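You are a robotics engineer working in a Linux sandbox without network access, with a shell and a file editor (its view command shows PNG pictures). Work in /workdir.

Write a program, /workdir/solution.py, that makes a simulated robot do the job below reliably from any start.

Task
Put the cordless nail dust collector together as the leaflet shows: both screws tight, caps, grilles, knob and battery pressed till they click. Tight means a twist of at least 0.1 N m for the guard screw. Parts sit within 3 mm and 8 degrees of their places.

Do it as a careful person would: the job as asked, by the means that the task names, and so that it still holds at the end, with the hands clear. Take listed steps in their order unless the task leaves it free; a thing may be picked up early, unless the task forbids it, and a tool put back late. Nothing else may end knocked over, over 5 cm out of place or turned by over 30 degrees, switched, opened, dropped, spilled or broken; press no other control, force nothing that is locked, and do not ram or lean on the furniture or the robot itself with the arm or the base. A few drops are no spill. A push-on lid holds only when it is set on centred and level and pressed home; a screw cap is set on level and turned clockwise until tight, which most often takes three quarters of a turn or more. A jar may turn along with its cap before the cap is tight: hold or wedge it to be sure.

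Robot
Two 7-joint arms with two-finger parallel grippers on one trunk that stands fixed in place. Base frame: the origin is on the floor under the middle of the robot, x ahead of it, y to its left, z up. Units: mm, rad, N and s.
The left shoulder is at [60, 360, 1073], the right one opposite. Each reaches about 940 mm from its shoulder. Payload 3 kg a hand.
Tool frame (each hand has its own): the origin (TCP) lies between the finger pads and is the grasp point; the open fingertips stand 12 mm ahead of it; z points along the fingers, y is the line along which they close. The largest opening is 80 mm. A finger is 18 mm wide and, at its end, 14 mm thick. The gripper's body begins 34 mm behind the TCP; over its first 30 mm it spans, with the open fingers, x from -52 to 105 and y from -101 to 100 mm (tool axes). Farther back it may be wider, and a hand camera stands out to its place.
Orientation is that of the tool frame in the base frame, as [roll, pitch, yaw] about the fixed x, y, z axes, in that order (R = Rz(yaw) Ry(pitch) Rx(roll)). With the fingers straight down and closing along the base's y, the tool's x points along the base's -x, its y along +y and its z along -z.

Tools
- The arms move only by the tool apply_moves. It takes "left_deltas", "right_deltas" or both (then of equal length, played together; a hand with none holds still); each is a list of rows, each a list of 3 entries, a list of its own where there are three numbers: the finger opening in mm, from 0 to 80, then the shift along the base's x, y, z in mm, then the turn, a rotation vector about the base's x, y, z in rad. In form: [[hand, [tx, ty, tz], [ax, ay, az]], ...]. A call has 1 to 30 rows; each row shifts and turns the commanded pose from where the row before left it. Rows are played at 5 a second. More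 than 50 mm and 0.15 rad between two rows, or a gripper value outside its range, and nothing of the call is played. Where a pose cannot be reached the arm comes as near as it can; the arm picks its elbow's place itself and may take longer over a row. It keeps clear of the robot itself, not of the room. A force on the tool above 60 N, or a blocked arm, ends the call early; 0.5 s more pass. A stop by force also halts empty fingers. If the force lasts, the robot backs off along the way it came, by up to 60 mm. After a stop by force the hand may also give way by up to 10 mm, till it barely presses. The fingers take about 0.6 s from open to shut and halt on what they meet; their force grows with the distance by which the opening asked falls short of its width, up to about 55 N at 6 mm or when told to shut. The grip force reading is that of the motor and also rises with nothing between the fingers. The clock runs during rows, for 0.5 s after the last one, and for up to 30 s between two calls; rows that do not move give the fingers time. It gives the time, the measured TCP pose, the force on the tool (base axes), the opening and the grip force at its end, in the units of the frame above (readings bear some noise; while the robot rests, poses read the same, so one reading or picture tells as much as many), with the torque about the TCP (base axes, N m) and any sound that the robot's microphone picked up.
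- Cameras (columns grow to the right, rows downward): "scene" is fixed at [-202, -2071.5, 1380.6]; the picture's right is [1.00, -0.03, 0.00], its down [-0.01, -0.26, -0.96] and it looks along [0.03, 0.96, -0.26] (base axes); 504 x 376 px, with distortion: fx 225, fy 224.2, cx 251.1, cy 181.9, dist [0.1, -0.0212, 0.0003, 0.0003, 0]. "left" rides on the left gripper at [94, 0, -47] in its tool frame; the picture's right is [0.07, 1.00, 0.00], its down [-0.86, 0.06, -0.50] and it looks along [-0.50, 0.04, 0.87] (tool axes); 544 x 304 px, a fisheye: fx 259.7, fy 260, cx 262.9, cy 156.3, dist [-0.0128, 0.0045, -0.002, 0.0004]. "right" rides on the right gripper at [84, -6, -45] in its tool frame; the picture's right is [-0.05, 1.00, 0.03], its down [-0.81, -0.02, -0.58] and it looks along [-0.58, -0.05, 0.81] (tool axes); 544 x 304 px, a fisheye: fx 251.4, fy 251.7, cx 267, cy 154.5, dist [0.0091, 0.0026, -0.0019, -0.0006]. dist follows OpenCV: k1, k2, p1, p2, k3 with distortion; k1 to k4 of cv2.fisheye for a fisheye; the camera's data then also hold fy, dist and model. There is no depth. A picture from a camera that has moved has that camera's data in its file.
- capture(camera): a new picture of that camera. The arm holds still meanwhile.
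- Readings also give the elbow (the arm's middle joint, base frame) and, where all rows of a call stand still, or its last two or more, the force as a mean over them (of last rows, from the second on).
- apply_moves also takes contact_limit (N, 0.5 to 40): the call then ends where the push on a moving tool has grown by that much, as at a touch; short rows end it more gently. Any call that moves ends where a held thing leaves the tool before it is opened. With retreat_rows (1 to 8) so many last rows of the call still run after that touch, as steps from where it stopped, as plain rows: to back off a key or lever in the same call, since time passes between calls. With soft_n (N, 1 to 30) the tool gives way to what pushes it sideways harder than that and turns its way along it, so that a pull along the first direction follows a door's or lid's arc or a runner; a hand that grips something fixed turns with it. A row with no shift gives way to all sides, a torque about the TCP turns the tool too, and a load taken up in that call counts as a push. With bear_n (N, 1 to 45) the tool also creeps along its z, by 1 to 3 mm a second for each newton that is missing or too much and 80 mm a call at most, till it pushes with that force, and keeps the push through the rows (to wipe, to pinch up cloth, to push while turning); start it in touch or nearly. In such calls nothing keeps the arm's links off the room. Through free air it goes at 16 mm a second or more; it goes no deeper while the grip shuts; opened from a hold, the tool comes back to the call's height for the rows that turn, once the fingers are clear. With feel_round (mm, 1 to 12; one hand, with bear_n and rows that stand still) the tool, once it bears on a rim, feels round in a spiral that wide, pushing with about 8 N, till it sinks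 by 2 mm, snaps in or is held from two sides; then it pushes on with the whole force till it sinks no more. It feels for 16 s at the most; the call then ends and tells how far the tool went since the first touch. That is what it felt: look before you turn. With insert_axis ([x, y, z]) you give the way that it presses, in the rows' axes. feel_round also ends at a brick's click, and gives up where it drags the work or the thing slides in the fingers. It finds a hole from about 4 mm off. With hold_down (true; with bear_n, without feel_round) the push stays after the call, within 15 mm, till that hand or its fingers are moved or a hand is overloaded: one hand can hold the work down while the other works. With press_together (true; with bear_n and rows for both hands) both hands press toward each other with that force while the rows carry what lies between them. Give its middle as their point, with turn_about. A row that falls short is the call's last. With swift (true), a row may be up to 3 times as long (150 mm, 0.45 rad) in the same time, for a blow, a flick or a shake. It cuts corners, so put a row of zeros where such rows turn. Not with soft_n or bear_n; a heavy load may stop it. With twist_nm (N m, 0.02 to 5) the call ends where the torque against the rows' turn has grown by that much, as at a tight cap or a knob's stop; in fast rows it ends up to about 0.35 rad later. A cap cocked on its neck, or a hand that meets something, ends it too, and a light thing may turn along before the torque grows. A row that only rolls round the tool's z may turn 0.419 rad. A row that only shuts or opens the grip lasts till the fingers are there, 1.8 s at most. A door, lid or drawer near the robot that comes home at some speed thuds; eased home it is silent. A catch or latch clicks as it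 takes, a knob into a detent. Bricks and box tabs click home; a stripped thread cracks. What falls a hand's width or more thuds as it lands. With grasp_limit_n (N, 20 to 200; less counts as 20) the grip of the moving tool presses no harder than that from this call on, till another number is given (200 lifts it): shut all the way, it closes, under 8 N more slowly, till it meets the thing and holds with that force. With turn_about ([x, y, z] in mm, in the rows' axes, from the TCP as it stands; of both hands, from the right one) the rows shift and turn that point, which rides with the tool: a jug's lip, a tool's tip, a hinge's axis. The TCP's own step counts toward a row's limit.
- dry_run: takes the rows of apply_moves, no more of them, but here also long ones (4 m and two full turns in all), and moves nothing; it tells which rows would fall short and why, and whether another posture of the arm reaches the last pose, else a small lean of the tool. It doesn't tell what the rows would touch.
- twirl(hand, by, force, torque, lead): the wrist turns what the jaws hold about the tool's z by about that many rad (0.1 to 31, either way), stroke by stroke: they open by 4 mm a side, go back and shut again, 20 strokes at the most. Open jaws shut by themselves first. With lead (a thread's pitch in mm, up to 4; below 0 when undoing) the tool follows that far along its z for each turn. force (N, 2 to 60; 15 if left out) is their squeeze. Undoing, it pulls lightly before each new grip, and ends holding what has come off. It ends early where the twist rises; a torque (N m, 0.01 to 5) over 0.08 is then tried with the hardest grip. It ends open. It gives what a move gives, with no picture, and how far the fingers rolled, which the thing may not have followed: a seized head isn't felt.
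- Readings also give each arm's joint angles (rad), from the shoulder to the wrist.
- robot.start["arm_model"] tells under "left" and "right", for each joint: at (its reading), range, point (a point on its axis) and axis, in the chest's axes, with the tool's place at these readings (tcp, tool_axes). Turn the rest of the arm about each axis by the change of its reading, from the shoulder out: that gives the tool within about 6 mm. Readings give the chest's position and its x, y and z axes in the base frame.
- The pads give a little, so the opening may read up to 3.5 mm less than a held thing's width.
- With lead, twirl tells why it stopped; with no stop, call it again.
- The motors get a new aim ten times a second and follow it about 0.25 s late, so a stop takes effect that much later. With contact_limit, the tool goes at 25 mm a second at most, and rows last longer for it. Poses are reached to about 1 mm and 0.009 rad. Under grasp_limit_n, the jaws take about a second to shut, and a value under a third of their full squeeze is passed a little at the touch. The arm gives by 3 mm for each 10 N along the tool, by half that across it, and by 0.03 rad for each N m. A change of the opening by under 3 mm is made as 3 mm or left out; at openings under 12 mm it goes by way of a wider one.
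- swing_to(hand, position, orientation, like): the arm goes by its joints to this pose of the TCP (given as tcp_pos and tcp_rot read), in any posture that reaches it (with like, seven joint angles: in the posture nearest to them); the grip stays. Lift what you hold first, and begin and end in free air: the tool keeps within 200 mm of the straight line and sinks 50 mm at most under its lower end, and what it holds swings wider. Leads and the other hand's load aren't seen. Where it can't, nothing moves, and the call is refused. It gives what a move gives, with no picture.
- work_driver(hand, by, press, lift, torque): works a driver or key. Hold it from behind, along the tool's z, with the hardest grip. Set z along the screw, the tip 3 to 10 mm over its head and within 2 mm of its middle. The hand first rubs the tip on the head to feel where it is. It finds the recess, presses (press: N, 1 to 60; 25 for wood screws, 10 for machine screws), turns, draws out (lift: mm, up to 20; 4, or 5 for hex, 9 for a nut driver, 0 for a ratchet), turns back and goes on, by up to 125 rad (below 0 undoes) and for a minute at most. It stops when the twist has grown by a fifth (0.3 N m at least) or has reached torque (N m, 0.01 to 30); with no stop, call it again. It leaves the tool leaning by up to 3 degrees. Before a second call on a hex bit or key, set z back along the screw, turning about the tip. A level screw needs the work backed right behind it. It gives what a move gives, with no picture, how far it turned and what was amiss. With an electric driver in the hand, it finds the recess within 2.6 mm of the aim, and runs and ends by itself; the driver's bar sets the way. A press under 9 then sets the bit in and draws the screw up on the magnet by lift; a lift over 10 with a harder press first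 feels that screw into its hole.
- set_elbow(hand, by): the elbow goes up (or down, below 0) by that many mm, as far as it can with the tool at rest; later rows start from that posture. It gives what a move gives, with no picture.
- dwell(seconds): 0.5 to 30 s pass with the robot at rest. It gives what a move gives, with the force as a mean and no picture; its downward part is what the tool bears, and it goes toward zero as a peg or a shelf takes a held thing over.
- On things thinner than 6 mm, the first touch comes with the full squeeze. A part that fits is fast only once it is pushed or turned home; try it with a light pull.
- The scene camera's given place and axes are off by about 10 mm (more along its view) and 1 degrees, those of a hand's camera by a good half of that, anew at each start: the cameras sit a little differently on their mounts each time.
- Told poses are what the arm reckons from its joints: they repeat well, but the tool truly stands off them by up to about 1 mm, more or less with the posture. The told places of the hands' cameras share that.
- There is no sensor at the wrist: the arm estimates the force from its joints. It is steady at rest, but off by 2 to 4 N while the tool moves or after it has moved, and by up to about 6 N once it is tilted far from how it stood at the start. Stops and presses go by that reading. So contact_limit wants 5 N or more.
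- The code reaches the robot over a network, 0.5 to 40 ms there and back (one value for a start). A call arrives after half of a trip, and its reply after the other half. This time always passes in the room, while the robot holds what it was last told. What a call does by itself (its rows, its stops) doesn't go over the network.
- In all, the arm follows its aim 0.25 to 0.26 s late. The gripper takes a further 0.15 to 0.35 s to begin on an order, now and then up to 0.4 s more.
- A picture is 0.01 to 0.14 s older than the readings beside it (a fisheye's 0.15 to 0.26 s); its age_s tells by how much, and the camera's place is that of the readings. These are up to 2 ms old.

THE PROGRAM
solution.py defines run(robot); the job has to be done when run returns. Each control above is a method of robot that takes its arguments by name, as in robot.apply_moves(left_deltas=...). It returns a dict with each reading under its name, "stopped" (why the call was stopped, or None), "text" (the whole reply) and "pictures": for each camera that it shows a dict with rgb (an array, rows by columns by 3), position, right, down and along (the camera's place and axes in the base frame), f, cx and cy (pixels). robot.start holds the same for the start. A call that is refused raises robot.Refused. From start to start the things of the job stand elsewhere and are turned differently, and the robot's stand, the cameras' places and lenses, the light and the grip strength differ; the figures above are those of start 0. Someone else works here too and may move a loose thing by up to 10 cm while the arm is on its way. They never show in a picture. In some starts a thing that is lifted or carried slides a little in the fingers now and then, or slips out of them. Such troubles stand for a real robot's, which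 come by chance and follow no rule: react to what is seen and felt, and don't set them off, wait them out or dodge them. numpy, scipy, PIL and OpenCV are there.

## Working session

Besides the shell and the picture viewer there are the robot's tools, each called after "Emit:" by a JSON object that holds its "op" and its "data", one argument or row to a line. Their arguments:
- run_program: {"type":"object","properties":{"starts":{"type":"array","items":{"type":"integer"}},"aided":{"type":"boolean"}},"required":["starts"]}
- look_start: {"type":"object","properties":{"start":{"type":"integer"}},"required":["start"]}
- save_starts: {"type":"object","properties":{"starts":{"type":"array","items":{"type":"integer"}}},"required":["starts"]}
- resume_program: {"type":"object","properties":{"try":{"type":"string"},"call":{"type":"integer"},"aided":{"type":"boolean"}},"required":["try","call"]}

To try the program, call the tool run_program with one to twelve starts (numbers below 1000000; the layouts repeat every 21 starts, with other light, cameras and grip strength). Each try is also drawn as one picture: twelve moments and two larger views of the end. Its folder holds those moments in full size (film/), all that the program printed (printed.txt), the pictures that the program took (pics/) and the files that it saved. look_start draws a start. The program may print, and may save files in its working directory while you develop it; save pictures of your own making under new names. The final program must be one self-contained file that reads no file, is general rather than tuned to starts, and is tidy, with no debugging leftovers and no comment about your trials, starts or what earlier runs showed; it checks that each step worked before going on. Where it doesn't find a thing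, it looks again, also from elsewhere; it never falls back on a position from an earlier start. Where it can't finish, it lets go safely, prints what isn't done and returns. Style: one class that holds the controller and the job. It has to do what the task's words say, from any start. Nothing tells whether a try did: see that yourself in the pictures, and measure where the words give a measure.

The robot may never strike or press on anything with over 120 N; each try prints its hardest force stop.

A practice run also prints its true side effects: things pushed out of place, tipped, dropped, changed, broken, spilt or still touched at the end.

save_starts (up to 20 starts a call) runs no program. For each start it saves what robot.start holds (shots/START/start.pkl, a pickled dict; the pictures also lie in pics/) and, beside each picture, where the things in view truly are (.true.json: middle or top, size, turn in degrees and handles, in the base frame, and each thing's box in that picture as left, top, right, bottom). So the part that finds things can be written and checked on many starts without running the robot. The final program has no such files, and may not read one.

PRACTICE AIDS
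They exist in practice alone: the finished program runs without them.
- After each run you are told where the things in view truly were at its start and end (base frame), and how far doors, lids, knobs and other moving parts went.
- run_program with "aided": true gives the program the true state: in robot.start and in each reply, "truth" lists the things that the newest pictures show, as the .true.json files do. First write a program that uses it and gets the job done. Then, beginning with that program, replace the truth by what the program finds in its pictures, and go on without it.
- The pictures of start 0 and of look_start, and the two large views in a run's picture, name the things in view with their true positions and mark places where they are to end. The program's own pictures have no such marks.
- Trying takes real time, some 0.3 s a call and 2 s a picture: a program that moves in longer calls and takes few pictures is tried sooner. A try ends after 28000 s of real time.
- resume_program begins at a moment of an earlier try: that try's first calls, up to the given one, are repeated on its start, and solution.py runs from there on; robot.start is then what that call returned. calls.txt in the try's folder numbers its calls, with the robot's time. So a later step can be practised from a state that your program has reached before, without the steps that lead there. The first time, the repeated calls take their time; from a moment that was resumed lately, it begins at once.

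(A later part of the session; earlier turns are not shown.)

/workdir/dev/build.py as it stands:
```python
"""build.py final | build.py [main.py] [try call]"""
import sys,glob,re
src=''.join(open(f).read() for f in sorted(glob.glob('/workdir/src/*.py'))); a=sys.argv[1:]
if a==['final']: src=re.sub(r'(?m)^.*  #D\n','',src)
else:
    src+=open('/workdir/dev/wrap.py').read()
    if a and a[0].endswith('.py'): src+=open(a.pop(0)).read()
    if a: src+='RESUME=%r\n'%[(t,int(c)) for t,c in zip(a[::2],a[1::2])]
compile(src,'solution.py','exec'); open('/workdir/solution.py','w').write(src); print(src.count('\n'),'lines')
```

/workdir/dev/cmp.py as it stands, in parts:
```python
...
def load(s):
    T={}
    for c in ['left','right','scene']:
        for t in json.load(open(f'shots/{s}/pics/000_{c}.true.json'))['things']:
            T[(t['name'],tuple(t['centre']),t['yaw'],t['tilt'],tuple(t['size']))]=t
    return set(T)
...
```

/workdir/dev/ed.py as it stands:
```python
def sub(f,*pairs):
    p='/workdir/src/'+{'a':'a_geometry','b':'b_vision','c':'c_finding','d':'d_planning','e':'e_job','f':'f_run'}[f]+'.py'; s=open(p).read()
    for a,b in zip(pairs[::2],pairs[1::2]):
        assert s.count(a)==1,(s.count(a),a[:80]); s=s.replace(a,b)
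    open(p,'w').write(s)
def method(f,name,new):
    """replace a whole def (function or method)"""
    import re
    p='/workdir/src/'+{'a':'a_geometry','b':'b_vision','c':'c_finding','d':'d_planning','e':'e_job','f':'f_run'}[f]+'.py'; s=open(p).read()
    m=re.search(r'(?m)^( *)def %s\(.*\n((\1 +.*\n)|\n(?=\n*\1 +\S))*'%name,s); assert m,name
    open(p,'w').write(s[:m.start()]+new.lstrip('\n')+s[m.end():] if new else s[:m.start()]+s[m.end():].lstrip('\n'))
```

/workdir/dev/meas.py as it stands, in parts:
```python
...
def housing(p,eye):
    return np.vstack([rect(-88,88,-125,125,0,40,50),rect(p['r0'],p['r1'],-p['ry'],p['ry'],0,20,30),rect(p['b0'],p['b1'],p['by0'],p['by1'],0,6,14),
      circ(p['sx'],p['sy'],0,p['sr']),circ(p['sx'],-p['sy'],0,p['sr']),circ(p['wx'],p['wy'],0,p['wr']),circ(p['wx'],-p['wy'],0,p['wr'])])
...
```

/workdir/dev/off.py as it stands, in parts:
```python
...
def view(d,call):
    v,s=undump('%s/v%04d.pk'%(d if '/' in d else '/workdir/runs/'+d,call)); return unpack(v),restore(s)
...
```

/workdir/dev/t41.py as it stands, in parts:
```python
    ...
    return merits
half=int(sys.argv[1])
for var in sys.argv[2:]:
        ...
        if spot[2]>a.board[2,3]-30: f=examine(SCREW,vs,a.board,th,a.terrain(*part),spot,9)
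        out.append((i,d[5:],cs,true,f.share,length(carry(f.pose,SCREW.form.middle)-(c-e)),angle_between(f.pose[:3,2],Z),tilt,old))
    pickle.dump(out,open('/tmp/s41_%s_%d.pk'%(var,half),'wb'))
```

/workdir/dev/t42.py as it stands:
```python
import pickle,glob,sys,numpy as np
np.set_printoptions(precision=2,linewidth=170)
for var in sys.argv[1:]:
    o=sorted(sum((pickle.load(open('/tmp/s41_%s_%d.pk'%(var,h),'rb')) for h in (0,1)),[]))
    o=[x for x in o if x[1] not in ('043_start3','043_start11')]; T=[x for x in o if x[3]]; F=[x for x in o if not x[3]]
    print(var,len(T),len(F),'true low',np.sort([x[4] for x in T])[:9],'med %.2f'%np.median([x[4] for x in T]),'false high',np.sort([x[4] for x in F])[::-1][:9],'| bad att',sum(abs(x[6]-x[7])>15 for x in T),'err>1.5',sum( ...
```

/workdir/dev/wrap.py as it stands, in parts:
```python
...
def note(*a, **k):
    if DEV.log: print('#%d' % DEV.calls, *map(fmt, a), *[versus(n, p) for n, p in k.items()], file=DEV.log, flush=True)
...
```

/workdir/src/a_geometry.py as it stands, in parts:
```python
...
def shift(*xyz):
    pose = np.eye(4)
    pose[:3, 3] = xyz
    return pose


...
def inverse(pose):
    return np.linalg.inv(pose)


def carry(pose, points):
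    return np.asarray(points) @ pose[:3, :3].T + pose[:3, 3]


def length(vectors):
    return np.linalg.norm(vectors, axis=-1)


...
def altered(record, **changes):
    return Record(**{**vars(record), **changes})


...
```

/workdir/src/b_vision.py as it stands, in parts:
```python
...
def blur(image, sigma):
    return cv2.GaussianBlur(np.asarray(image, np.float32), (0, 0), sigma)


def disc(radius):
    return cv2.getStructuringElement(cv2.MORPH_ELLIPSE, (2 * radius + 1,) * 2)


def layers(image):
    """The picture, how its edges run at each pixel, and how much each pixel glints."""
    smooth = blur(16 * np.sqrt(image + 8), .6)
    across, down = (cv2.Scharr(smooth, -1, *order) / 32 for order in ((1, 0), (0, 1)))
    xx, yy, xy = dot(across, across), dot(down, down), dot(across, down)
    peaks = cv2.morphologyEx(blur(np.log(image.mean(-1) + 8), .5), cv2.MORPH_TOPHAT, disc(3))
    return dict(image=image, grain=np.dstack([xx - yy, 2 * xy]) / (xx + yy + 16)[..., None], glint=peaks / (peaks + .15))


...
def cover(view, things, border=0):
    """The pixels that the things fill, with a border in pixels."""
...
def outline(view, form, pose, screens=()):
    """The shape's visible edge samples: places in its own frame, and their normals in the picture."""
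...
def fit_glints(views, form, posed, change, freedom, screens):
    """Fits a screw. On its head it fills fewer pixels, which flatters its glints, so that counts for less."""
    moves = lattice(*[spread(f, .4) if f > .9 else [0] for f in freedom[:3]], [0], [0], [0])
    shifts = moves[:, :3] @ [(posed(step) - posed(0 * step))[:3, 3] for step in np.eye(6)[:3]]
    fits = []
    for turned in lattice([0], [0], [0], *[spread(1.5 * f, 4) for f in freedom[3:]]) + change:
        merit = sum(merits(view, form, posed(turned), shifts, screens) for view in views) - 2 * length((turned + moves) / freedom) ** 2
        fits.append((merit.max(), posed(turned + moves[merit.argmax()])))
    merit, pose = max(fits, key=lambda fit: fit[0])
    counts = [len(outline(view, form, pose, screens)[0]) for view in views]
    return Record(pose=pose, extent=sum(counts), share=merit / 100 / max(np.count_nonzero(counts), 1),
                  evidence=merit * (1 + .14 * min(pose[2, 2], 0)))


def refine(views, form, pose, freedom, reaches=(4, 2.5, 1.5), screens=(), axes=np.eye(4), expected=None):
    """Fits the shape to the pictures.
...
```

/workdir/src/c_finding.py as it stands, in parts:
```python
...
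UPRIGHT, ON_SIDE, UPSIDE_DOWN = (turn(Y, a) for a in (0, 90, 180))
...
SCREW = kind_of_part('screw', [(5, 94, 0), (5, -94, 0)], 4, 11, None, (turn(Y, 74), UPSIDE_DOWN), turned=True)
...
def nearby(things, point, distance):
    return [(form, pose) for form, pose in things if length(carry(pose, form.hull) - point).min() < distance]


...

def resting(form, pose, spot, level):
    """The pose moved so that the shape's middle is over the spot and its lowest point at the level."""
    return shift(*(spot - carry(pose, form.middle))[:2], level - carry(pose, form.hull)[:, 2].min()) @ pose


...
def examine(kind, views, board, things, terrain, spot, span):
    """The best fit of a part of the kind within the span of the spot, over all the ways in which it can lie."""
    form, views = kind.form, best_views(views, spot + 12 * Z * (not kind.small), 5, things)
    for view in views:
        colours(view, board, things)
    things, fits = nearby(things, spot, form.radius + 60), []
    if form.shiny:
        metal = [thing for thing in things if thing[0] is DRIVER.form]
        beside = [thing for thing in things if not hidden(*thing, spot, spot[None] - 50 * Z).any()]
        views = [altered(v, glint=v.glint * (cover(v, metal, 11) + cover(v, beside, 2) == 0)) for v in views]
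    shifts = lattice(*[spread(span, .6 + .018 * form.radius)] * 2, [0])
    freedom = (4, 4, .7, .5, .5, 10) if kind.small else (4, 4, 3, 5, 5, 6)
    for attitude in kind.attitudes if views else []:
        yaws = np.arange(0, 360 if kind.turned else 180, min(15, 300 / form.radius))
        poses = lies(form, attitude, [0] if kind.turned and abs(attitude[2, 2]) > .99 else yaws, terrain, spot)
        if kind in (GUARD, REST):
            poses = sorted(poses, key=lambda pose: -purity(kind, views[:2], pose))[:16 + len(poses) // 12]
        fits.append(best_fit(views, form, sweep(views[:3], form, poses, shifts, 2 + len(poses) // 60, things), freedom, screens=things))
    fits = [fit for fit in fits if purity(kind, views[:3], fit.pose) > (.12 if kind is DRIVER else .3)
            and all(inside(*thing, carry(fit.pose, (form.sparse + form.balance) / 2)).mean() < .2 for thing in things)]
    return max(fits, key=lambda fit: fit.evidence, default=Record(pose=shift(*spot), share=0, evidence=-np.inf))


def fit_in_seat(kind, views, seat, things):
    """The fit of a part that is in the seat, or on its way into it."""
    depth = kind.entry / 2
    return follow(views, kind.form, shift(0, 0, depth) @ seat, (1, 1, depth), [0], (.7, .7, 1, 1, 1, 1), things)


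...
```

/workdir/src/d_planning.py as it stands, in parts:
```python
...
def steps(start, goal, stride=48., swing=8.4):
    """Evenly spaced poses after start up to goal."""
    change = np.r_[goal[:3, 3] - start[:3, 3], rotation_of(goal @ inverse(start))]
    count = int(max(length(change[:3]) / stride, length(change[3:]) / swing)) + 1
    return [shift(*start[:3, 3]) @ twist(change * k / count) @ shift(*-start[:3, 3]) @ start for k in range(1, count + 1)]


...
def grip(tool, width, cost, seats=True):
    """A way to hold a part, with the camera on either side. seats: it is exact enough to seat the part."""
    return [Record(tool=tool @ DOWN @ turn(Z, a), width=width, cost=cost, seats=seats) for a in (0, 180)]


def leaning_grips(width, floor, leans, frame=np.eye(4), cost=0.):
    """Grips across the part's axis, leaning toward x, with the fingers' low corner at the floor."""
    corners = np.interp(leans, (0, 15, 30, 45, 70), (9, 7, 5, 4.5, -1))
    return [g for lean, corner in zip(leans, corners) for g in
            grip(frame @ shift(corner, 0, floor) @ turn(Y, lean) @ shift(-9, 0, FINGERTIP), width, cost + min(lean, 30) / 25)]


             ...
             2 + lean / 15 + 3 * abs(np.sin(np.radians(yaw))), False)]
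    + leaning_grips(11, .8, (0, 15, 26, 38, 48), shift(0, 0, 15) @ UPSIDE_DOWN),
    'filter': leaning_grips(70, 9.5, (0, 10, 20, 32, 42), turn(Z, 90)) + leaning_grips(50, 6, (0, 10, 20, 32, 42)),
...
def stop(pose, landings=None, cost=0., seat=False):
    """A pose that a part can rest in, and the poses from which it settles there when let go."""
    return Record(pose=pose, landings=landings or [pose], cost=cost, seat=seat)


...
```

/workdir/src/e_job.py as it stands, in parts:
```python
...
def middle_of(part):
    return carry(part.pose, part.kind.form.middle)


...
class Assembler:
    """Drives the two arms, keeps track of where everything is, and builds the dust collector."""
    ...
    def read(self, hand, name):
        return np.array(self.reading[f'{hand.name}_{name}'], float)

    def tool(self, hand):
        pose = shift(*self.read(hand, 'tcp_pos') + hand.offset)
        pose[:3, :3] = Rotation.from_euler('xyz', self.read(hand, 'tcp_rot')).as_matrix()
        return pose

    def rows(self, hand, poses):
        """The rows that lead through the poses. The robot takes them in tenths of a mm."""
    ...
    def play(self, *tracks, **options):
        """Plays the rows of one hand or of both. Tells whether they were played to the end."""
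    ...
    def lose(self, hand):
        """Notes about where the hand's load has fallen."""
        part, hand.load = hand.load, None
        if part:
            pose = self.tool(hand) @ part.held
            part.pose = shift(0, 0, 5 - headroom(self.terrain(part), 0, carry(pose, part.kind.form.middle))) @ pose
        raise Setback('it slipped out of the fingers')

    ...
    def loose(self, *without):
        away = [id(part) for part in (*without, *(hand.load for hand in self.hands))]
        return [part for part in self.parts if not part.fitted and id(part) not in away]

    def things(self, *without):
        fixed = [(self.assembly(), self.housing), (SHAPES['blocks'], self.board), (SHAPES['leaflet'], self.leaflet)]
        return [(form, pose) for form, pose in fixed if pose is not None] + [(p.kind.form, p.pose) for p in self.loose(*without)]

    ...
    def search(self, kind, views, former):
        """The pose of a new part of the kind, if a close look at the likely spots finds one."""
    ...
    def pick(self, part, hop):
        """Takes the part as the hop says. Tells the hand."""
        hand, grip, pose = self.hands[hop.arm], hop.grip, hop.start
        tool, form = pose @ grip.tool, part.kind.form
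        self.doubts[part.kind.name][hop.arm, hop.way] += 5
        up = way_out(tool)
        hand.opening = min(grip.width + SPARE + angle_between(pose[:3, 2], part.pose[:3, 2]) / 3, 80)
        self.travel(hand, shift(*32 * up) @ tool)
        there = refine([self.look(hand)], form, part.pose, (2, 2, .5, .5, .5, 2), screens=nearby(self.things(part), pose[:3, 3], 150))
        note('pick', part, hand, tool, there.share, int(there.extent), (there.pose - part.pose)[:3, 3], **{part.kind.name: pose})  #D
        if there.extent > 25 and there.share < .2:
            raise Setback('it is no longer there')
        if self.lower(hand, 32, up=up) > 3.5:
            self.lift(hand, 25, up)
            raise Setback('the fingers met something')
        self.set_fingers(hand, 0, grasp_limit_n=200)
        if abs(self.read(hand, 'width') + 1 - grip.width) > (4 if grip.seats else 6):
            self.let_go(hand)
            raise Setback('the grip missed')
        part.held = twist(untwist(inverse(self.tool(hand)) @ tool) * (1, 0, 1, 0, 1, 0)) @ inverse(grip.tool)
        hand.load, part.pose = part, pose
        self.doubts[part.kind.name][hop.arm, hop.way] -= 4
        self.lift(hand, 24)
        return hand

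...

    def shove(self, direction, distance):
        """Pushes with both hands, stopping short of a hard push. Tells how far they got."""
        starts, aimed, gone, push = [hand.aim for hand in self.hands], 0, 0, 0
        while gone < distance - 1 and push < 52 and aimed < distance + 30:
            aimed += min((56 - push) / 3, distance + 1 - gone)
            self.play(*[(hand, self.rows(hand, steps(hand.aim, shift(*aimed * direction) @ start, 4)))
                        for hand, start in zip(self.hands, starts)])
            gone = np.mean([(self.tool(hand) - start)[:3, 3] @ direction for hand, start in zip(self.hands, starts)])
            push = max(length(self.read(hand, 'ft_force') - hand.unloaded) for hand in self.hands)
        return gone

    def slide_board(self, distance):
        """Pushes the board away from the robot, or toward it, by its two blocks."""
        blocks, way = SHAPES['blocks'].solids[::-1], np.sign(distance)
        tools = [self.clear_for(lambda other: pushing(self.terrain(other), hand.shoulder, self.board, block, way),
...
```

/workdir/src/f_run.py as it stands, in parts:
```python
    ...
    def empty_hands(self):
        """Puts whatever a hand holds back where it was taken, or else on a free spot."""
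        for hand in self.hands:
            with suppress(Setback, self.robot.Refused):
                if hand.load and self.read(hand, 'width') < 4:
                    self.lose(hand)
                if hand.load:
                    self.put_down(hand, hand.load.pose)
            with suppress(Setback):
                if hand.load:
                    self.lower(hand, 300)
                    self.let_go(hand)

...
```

```bash
cd /workdir && python3 - <<'E'
s=open('dev/t41.py').read()
s=s.replace("tilt,old))\n    pickle","tilt,old,getattr(f,'clutter',(0,0,0))))\n    pickle")
s=s.replace("half=int(sys.argv[1])","""_fg=fit_glints
def fit_glints(views, form, *a):
    f=_fg(views,form,*a); f.clutter=[np.mean([np.r_[v.glint[cover(v,[(form,f.pose)],o)>cover(v,[(form,f.pose)],i)],0].mean() for v in views]) for i,o in ((3,8),(5,12),(4,20))]; return f
half=int(sys.argv[1])""")
open('dev/t41.py','w').write(s)
open('dev/t42.py','a').write('''    if len(o[0])>9:
      for k in range(3):
        for w in (1,1.5,2.2):
            print('   ',k,w,np.sort([x[4]-w*x[9][k] for x in T])[:7],np.sort([x[4]-w*x[9][k] for x in F])[::-1][:7])
''')
E
export OMP_NUM_THREADS=1 OPENBLAS_NUM_THREADS=1
V="3,.15,.5,225,0 3,.1,.3,225,0"
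time (python3 dev/t41.py 0 $V & python3 dev/t41.py 1 $V; wait); python3 dev/t42.py $V
```

```text
3,.15,.5,225,0 230 46 true low [0.58 0.65 0.65 0.66 0.67 0.68 0.71 0.72 0.73] med 1.02 false high [1.04 1.   0.94 0.74 0.62 0.54 0.5  0.47 0.46] | bad att 2 err>1.5 48 err>2.5 4 mean 1.10
    0 1 [0.55 0.59 0.59 0.61 0.62 0.64 0.67] [0.71 0.66 0.63 0.47 0.41 0.38 0.38]
    0 1.5 [0.53 0.55 0.57 0.59 0.6  0.6  0.62] [0.55 0.52 0.45 0.4  0.35 0.34 0.34]
    0 2.2 [0.5  0.5  0.51 0.52 0.53 0.56 0.57] [0.32 0.32 0.32 0.3  0.3  0.29 0.28]
    1 1 [0.54 0.6  0.61 0.62 0.62 0.66 0.68] [0.71 0.67 0.63 0.48 0.44 0.4  0.39]
    1 1.5 [0.52 0.58 0.58 0.59 0.61 0.62 0.66] [0.54 0.54 0.45 0.41 0.37 0.37 0.36]
    1 2.2 [0.49 0.52 0.54 0.55 0.56 0.58 0.59] [0.35 0.33 0.32 0.32 0.32 0.31 0.31]
    2 1 [0.53 0.59 0.6  0.61 0.63 0.65 0.67] [0.7  0.67 0.63 0.48 0.44 0.41 0.4 ]
    2 1.5 [0.5  0.56 0.57 0.58 0.61 0.63 0.64] [0.53 0.53 0.45 0.41 0.39 0.38 0.38]
    2 2.2 [0.47 0.52 0.53 0.54 0.54 0.56 0.58] [0.35 0.35 0.34 0.34 0.33 0.32 0.31]
3,.1,.3,225,0 230 46 true low [0.65 0.71 0.73 0.73 0.73 0.77 0.79 0.81 0.81] med 1.10 false high [1.13 1.09 1.01 0.81 0.69 0.6  0.56 0.53 0.52] | bad att 2 err>1.5 46 err>2.5 4 mean 1.09
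    0 1 [0.61 0.65 0.66 0.68 0.68 0.73 0.74] [0.77 0.71 0.68 0.52 0.45 0.43 0.42]
    0 1.5 [0.59 0.62 0.63 0.65 0.66 0.66 0.7 ] [0.59 0.56 0.47 0.44 0.39 0.39 0.38]
    0 2.2 [0.55 0.56 0.57 0.58 0.58 0.62 0.62] [0.35 0.35 0.34 0.33 0.33 0.33 0.32]
    1 1 [0.6  0.66 0.67 0.67 0.7  0.75 0.75] [0.76 0.71 0.68 0.53 0.47 0.45 0.44]
    1 1.5 [0.57 0.63 0.64 0.64 0.68 0.68 0.7 ] [0.57 0.57 0.47 0.45 0.41 0.41 0.4 ]
    1 2.2 [0.53 0.57 0.59 0.6  0.6  0.62 0.63] [0.38 0.36 0.36 0.36 0.35 0.34 0.34]
    2 1 [0.59 0.64 0.66 0.66 0.7  0.73 0.73] [0.75 0.71 0.68 0.53 0.48 0.47 0.45]
    2 1.5 [0.55 0.6  0.62 0.62 0.67 0.68 0.68] [0.57 0.56 0.48 0.45 0.44 0.42 0.41]
    2 2.2 [0.51 0.55 0.57 0.57 0.58 0.59 0.61] [0.39 0.39 0.38 0.37 0.36 0.35 0.35]
real	5m53.094s
user	10m50.022s
sys	0m17.955s
```

```bash
cd /workdir && grep -c "BLACKHAT" src/b_vision.py; python3 - <<'E'
exec(open('/workdir/dev/ed.py').read())
sub('b', '''    peaks = cv2.morphologyEx(blur(np.log(image.mean(-1) + 8), .5), cv2.MORPH_TOPHAT, disc(3))
''','''    light = blur(np.log(image.mean(-1) + 8), .5)
    peaks = cv2.morphologyEx(light, cv2.MORPH_TOPHAT, disc(3)) + .3 * cv2.morphologyEx(light, cv2.MORPH_BLACKHAT, disc(3))
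''', 'glint=peaks / (peaks + .15))','glint=peaks / (peaks + .1))',
'''    """Fits a screw. On its head it fills fewer pixels, which flatters its glints, so that counts for less."""
''','''    """Fits a screw, which has to glint more than what is round it.

    On its head it fills fewer pixels, which flatters its glints, so that counts for less.
    """
''',
'''    return Record(pose=pose, extent=sum(counts), share=merit / 100 / max(np.count_nonzero(counts), 1),
''','''    halos = [v.glint[cover(v, [(form, pose)], 8) > cover(v, [(form, pose), *v.screens], 3)] for v in views]
    clutter = sum(220 * halo.sum() / (len(halo) + 1) for halo in halos)
    return Record(pose=pose, extent=sum(counts), share=(merit - clutter) / 100 / max(np.count_nonzero(counts), 1),
''')
E
cat > dev/t43.py <<'E'
"""screw shares when picked, held and seated: old (log) against the present source"""
exec(open('/workdir/dev/off.py').read())
R={'pick':[],'held':[],'seated':[],'empty':[]}
for f in sorted(glob.glob('runs/04[5-9]_start*/log.txt')):
    d=os.path.dirname(f)
    for l in open(f):
        if 'screw@' not in l: continue
        m=re.match(r'#(\d+) (held|seated) (\S+)',l) or re.match(r'#(\d+) (pick) .*> (\S+)',l)
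        if not m: continue
        v,a=view(d,int(m[1])); hand=[h for h in a.hands if h.name==v.hand][0]; c=np.array(re.search(r'screw@\[([^]]*)\]',l)[1].split(),float)
        if m[2]=='held':
            fit=refine([altered(v, camera=inverse(v.tool) @ v.camera, screens=[(v.screens[0][0], np.eye(4))])],SCREW.form,hand.load.held,(2,.5,.5,1,3,1)); fit.pose=a.tool(hand)@fit.pose
        elif m[2]=='seated':
            seats=sorted((a.housing@s for s in SCREW.seats),key=lambda s:length(s[:3,3]-c)); fit=fit_in_seat(SCREW,[v],seats[0],a.things()[:1])
        else:
            p=min([p for p in a.loose() if p.kind is SCREW],key=lambda p:length(middle_of(p)-c)); fit=refine([v],SCREW.form,p.pose,(2,2,.5,.5,.5,2),screens=nearby(a.things(p),c,150))
        R[m[2]].append((fit.share,float(m[3]),fit.extent,length(carry(fit.pose,SCREW.form.middle)-c),d[5:]+':'+m[1]))
for k,r in R.items():
    if r: r.sort(); print(k,len(r),'med new %.2f old %.2f moved %.2f max %.1f'%(*np.median([x[:2] for x in r],0),np.mean([x[3] for x in r]),max(x[3] for x in r))); [print('   %.2f %.2f %d %.1f %s'%x) for x in r[:6]]
E
python3 dev/t43.py
```

```text
0
pick 89 med new 0.96 old 0.79 moved 1.18 max 2.5
   -0.12 -0.00 0 0.6 046_start42:200
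   0.05 0.14 13 0.4 046_start5:194
   0.06 0.24 24 2.5 045_start3:204
   0.13 0.19 18 0.9 045_start5:192
   0.23 0.89 48 2.5 048_start33:511
   0.45 0.48 63 0.9 047_start22:301
held 108 med new 0.82 old 0.97 moved 0.50 max 1.4
   -0.31 -0.00 0 0.3 045_start19:289
   0.27 0.94 31 0.5 047_start29:306
   0.33 0.97 31 0.1 047_start29:308
   0.39 0.80 29 0.5 046_start14:281
   0.41 0.91 31 0.5 048_start28:222
   0.44 0.89 31 0.4 045_start15:214
seated 54 med new 1.16 old 1.33 moved 1.71 max 3.7
   -0.00 -0.00 0 2.4 045_start19:365
   0.00 0.00 0 2.4 045_start19:294
   0.69 1.33 43 2.1 047_start29:313
   0.71 1.30 12 1.2 047_start27:341
   0.74 1.07 32 0.9 047_start28:265
   0.74 1.28 44 0.6 048_start30:273
```

```bash
cd /workdir && python3 - <<'E'
exec(open('/workdir/dev/ed.py').read())
sub('b', '''    """Fits a screw, which has to glint more than what is round it.

    On its head it fills fewer pixels, which flatters its glints, so that counts for less.
    """
''','''    """Fits a screw. On its head it fills fewer pixels, which flatters its glints, so that counts for less."""
''',
'''    halos = [v.glint[cover(v, [(form, pose)], 8) > cover(v, [(form, pose), *v.screens], 3)] for v in views]
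    clutter = sum(220 * halo.sum() / (len(halo) + 1) for halo in halos)
    return Record(pose=pose, extent=sum(counts), share=(merit - clutter) / 100 / max(np.count_nonzero(counts), 1),
''','''    return Record(pose=pose, extent=sum(counts), share=merit / 100 / max(np.count_nonzero(counts), 1),
''')
sub('c','''def resting(form, pose, spot, level):''','''def clutter(views, thing):
    """How much the pictures glint just outside a thing's outline."""
    halos = [v.glint[cover(v, [thing], 8) > cover(v, [thing], 3)] for v in views]
    return np.mean([halo.sum() / (len(halo) + 1) for halo in halos])


def resting(form, pose, spot, level):''',
'''things), freedom, screens=things))
    fits = [fit for fit''','''things), freedom, screens=things))
        if form.shiny:
            fits[-1].share -= 2.2 * clutter(views, (form, fits[-1].pose))
    fits = [fit for fit''')
sub('d','''    + leaning_grips(11, .8, (0, 15, 26, 38, 48), shift(0, 0, 15) @ UPSIDE_DOWN),''','''    + leaning_grips(11, .8, (0, 15, 26, 38, 48), shift(0, 0, 15) @ UPSIDE_DOWN @ shift(-3.5, 0, 0)),''')
sub('e','''> (4 if grip.seats else 6):''','''> (4 if hop.stop.seat else min(grip.width - 3, 8)):''',
'''if hand.load and self.read(hand, 'width') < 4:''','''if hand.load and self.read(hand, 'width') < 2:''')
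method('e','shove','''    def shove(self, direction, distance):
        """Pushes with both hands, stopping short of a hard push. Tells how far they got.

        An arm that pushes outward also bears down, so that push is aimed a little upward.
        """
        starts, aimed, gone, push = [hand.aim for hand in self.hands], 0, 0, 0
        while gone < distance - 1 and push < 52 and aimed < distance + 30:
            aimed += min((56 - push) / 3, distance + 1 - gone)
            step = shift(*aimed * direction + .2 * push * (direction[0] > 0) * Z)
            self.play(*[(hand, self.rows(hand, steps(hand.aim, step @ start, 4))) for hand, start in zip(self.hands, starts)])
            gone = np.mean([(self.tool(hand) - start)[:3, 3] @ direction for hand, start in zip(self.hands, starts)])
            push = max(length(self.read(hand, 'ft_force') - hand.unloaded) for hand in self.hands)
        return gone
''')
E
cat dev/t39.py; grep -h "twists\|tip \|proud" runs/048_start31/log.txt | cut -c1-260
```

```text
"""how far the driver truly turned each screw"""
exec(open('/workdir/dev/off.py').read())
for d in sorted(sum((glob.glob('/workdir/runs/'+p) for p in sys.argv[1:]),[])):
    log=open(d+'/log.txt').read(); m=re.search(r'#(\d+) ===== tighten',log)
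    if not m: continue
    seq={1:[],-1:[]}; first=int(re.search(r'#(\d+) ===== fit screw 2',log)[1])
    for f in sorted(glob.glob(d+'/v*.pk')):
        c=int(f[-7:-3])
        if c<first: continue
        v,s=undump(f); g=[t for t in v['truth'] if t['name']=='fan guard']
        for t in v['truth']:
            if t['name']=='guard screw' and g:
                k=[k for k in t if 'turn' in k or 'yaw' in k][0]; y=int(np.sign(t['centre'][1]-g[0]['centre'][1])); a=(t[k]-g[0][k])%360
                if (y>0 or c>int(m[1])) and (not seq[y] or abs((seq[y][-1]-a+180)%360-180)>1.5): seq[y].append(a)
    print(d.split('/')[-1],*[(np.diff(s)%360).astype(int) for s in seq.values()],end=';  ')
#213 proud 6
#285 proud -0.06
#305 proud 6
#373 proud 0.21
#392 tip 0.60 [-4.3 -2.1  2.5] [-1.1  1.1  1.8] driver@[656.   2. 912.] err[-1.   0.9  6.5] t2/88
#426 twists -0.26 -0.26 -0.26 -0.27 -0.05 0.09 0.07 0.16 0.15 0.17 0.11 0.16 0.15 0.22 0.11 0.07 0.09 0.13 0.31 0.09 0.01 0.16 0.32 0.35 [ 0.   0.6  0.8  2.   1.  -0.4 -1.2] free 0.19 net 0.08
#433 tip 0.68 [ 2.  -0.4 -0.5] [ 0.8 -0.2 -0.9] driver@[661.  -2. 910.] err[-1.1  0.2  5.8] t1/87
#454 twists 0.09 0.09 0.09 0.10 -0.23 -0.19 0.05 0.11 0.49 0.43 0.40 [-0.4  0.8  1.   1.7  0.2  0.9 -1.7] free 0.16 net 0.28
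#461 tip 0.61 [ 0.3 -1.3  0.5] [-0.7  0.1  0.9] driver@[660.   1. 910.] err[-1.4  0.7  5.3] t1/86
#481 twists -0.05 -0.07 -0.06 -0.06 0.12 0.12 0.00 0.19 0.47 0.82 [-0.4  0.8  1.   1.8  0.3  0.7 -1.7] free 0.08 net 0.42
#488 tip 0.70 [1.3 0.6 0.3] [-0.3 -0.4 -0. ] driver@[ 666. -186.  911.] err[-0.4  1.3  5.6] t0/86
#518 twists 0.01 0.01 0.01 0.01 0.03 0.06 0.15 0.08 0.02 -0.06 -0.02 -0.11 0.20 0.31 0.39 0.12 0.12 -0.04 0.23 0.44 0.64 [-0.9  0.6  1.3  2.3  0.9 -0.1 -1.7] free 0.32 net 0.12
#525 tip 0.65 [ 1.8 -2.5  0.4] [-0.5 -0.8 -0. ] driver@[ 666. -187.  911.] err[-1.2  0.6  6.6] t1/85
#555 twists -0.10 -0.11 -0.10 -0.11 0.02 -0.01 0.15 -0.05 -0.17 0.07 0.13 0.09 0.04 0.20 0.27 0.35 0.05 0.21 0.25 0.43 0.70 [-0.9  0.7  1.3  2.3  0.9 -0.1 -1.7] free 0.25 net 0.21
#562 tip 0.74 [ 1.2 -2.8 -0.6] [-1.2 -0.4  0.9] driver@[ 666. -187.  909.] err[-0.4  0.7  5.5] t1/86
#592 twists 0.07 0.08 0.08 0.11 0.16 0.02 -0.02 0.07 0.16 0.12 0.21 0.27 0.04 0.21 0.24 0.18 0.33 0.42 0.78 0.82 [-0.9  0.8  1.4  2.3  0.9 -0.3 -1.7] free 0.43 net 0.24
#599 tip 0.66 [ 0.7 -2.4  1. ] [-0.2  0.1  1. ] driver@[ 666. -188.  911.] err[ 0.3 -0.5  6.4] t0/86
#616 twists -0.16 -0.14 0.01 -0.01 0.35 0.48 0.73 [-0.7  0.8  1.   1.7  0.2  1.2 -2. ] free 0.18 net 0.34Traceback (most recent call last):
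  File "<stdin>", line 26, in <module>
  File "<string>", line 4, in sub
AssertionError: (0, "if hand.load and self.read(hand, 'width') < 4:")
```

```bash
cd /workdir && cat dev/ed.py; grep -n "'width') <\|hop.stop.seat\|aimed a little upward\|clutter\|shift(-3.5" src/*.py
```

```text
def sub(f,*pairs):
    p='/workdir/src/'+{'a':'a_geometry','b':'b_vision','c':'c_finding','d':'d_planning','e':'e_job','f':'f_run'}[f]+'.py'; s=open(p).read()
    for a,b in zip(pairs[::2],pairs[1::2]):
        assert s.count(a)==1,(s.count(a),a[:80]); s=s.replace(a,b)
    open(p,'w').write(s)
def method(f,name,new):
    """replace a whole def (function or method)"""
    import re
    p='/workdir/src/'+{'a':'a_geometry','b':'b_vision','c':'c_finding','d':'d_planning','e':'e_job','f':'f_run'}[f]+'.py'; s=open(p).read()
    m=re.search(r'(?m)^( *)def %s\(.*\n((\1 +.*\n)|\n(?=\n*\1 +\S))*'%name,s); assert m,name
    open(p,'w').write(s[:m.start()]+new.lstrip('\n')+s[m.end():] if new else s[:m.start()]+s[m.end():].lstrip('\n'))
src/c_finding.py:134:def clutter(views, thing):
src/c_finding.py:181:            fits[-1].share -= 2.2 * clutter(views, (form, fits[-1].pose))
src/d_planning.py:266:    + leaning_grips(11, .8, (0, 15, 26, 38, 48), shift(0, 0, 15) @ UPSIDE_DOWN @ shift(-3.5, 0, 0)),
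src/f_run.py:8:                if hand.load and self.read(hand, 'width') < 4:
```

```bash
cd /workdir && python3 - <<'E'
exec(open('/workdir/dev/ed.py').read())
sub('e','''> (4 if grip.seats else 6):''','''> (4 if hop.stop.seat else min(grip.width - 3, 8)):''')
sub('f','''if hand.load and self.read(hand, 'width') < 4:''','''if hand.load and self.read(hand, 'width') < 2:''')
method('e','shove','''    def shove(self, direction, distance):
        """Pushes with both hands, stopping short of a hard push. Tells how far they got.

        An arm that pushes outward also bears down, so that push is aimed a little upward.
        """
        starts, aimed, gone, push = [hand.aim for hand in self.hands], 0, 0, 0
        while gone < distance - 1 and push < 52 and aimed < distance + 30:
            aimed += min((56 - push) / 3, distance + 1 - gone)
            step = shift(*aimed * direction + .2 * push * (direction[0] > 0) * Z)
            self.play(*[(hand, self.rows(hand, steps(hand.aim, step @ start, 4))) for hand, start in zip(self.hands, starts)])
            gone = np.mean([(self.tool(hand) - start)[:3, 3] @ direction for hand, start in zip(self.hands, starts)])
            push = max(length(self.read(hand, 'ft_force') - hand.unloaded) for hand in self.hands)
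        return gone
''')
E
grep -c "hop.stop.seat\|aimed a little upward" src/e_job.py; cat dev/m_three.py dev/m_only.py; ls dev; grep -h "slipped\|left the tool" runs/04[3-8]*/log.txt | grep -c SETBACK; for f in runs/04[3-8]*/log.txt; do awk -v f=$f '/=====/{t=$3" "$4} /SETBACK it slipped/{split(f,a,"/"); printf "%s:%s:%s  ", a[2],$1,t}' $f; done
```

```text
2
ATTEMPTS=3
class Halt(Exception): pass
_persist=Assembler.persist
def _p(self,*a):
    try: return _persist(self,*a)
    except Setback as e: print('HALT',e); checkpoint(self,'halt'); raise Halt()
Assembler.persist=_p
def MAIN(a):
    with suppress(Halt):
        if DEV.calls and globals().get('LOOK'): a.look_again()
        a.work()
exec(open('/workdir/dev/m_three.py').read())
_w=Assembler.work_through
def _wt(self,tasks): return _w(self,[t for t in tasks if any(k in t[0] for k in ONLY+['find the','hand away'])])
Assembler.work_through=_wt
ONLY=['rest']
base.py
build.py
cmp.py
collect1.py
ed.py
fake.py
geo.py
lg.sh
lst.py
lst2.py
lst3.py
m_collect.py
m_drag.py
m_drv.py
m_once.py
m_only.py
m_three.py
meas.py
mont.py
off.py
off_old.py
par.sh
pk.py
screws.pk
sm.sh
stock1.pk
stock13.pk
stock15.pk
stock16.pk
stock2.pk
stock20.pk
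stock3.pk
stock4.pk
stock5.pk
stock6.pk
stock7.pk
stock99.pk
t1.py
t10.py
t11.py
t12.py
t13.py
t14.py
t15.py
t16.py
t17.py
t18.py
t19.py
t2.py
t20.py
t21.py
t22.py
t23.py
t24.py
t25.py
t26.py
t27.py
t28.py
t29.py
t3.py
t30.py
t31.py
t32.py
t33.py
t34.py
t35.py
t36.py
t37.py
t38.py
t39.py
t4.py
t40.py
t41.py
t42.py
t43.py
t5.py
t6.py
t7.py
t8.py
t9.py
wrap.py
23
043_start14:#381:fit filter  043_start14:#448:fit filter  043_start14:#480:fit filter  043_start8:#165:fit cap  043_start9:#156:fit guard  043_start9:#582:fit battery  045_start19:#54:draw the  045_start3:#584:fit grille  046_start13:#637:fit battery  046_start13:#668:fit battery  046_start14:#508:fit grille  046_start18:#543:fit grille  046_start18:#631:fit battery  046_start42:#416:tighten the  047_start22:#609:fit grille  047_start24:#196:fit screw  047_start24:#602:fit grille  047_start28:#55:draw the  047_start28:#593:fit grille  047_start28:#691:fit battery  048_start28:#599:fit grille  048_start36:#183:fit screw  048_start36:#333:fit screw  
```

```bash
cd /workdir && cat > dev/m_stress.py <<'E'
"""practice of the recovery: the fingers open once in each task while carrying; no screwing"""
ATTEMPTS=5
ST=Record(left=0,rng=None,fails=[])
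_move=Assembler.move
def _m(self,hand,*goals,stride=48.):
    if hand.load and stride==25 and ST.left:
        ST.left-=1
        poses=[p for a,b in zip((hand.aim,*goals),goals) for p in steps(a,b,stride)]; k=int(ST.rng.uniform(.05,.95)*len(poses))
        rows=self.rows(hand,poses[:k]); hand.opening=min(self.read(hand,'width')+10,80); rows+=self.rows(hand,(poses+poses[-1:]*3)[k:k+3])
        self.play((hand,rows)); note('DROP',hand.load,k,len(poses),carry(inverse(self.housing),hand.aim[:3,3])); self.lose(hand)
    return _move(self,hand,*goals,stride=stride)
Assembler.move=_m
Assembler.run_down=lambda self,s:None
_w=Assembler.work_through
def _wt(self,tasks):
    ST.rng=ST.rng or np.random.default_rng(int(time.time()*1000)%100000+os.getpid())
    for t in tasks:
        if 'tighten' in t[0] or 'screwdriver' in t[0]: continue
        ST.left=t[0].startswith('fit')*(1+('screw' in t[0])); _w(self,[t]); ST.left=0
        if t[0] not in self.done:
            ST.fails.append(t[0])
            if len(ST.fails)>2 or any(k in t[0] for k in ('find','fan','guard')): return
Assembler.work_through=_wt
E
python3 dev/build.py dev/m_stress.py && cat dev/fake.py | head -20
```

```text
2062 lines
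"""smoke test of drive/shove with an ideal robot"""
exec(open('/workdir/dev/off.py').read())
class Fake:
    class Refused(Exception): pass
    def __init__(s,r): s.r=dict(r); s.n=0
    def apply_moves(s,**k):
        s.n+=1
        for h in SIDE:
            for w,t,a in k.get(h+'_deltas',[]):
                assert length(np.array(t))<=50 and length(np.array(a))<=.42
                s.r[h+'_tcp_pos']=list(np.add(s.r[h+'_tcp_pos'],t)); s.r[h+'_tcp_rot']=list((Rotation.from_rotvec(a)*Rotation.from_euler('xyz',s.r[h+'_tcp_rot'])).as_euler('xyz'))
        if len(k.get('left_deltas',[]))*len(k.get('right_deltas',[])): assert len(k['left_deltas'])==len(k['right_deltas'])
        s.r.update(text='',stopped=None); return dict(s.r)
a=restore('runs/047_start28/ck0844.pk'); a.robot=Fake(a.reading); h=a.hands[1]
print(a.shove(X,70),a.robot.n)
print(a.drive(h,np.array([h.aim@turn(Z,10*k) for k in range(11)])),a.robot.n)
```

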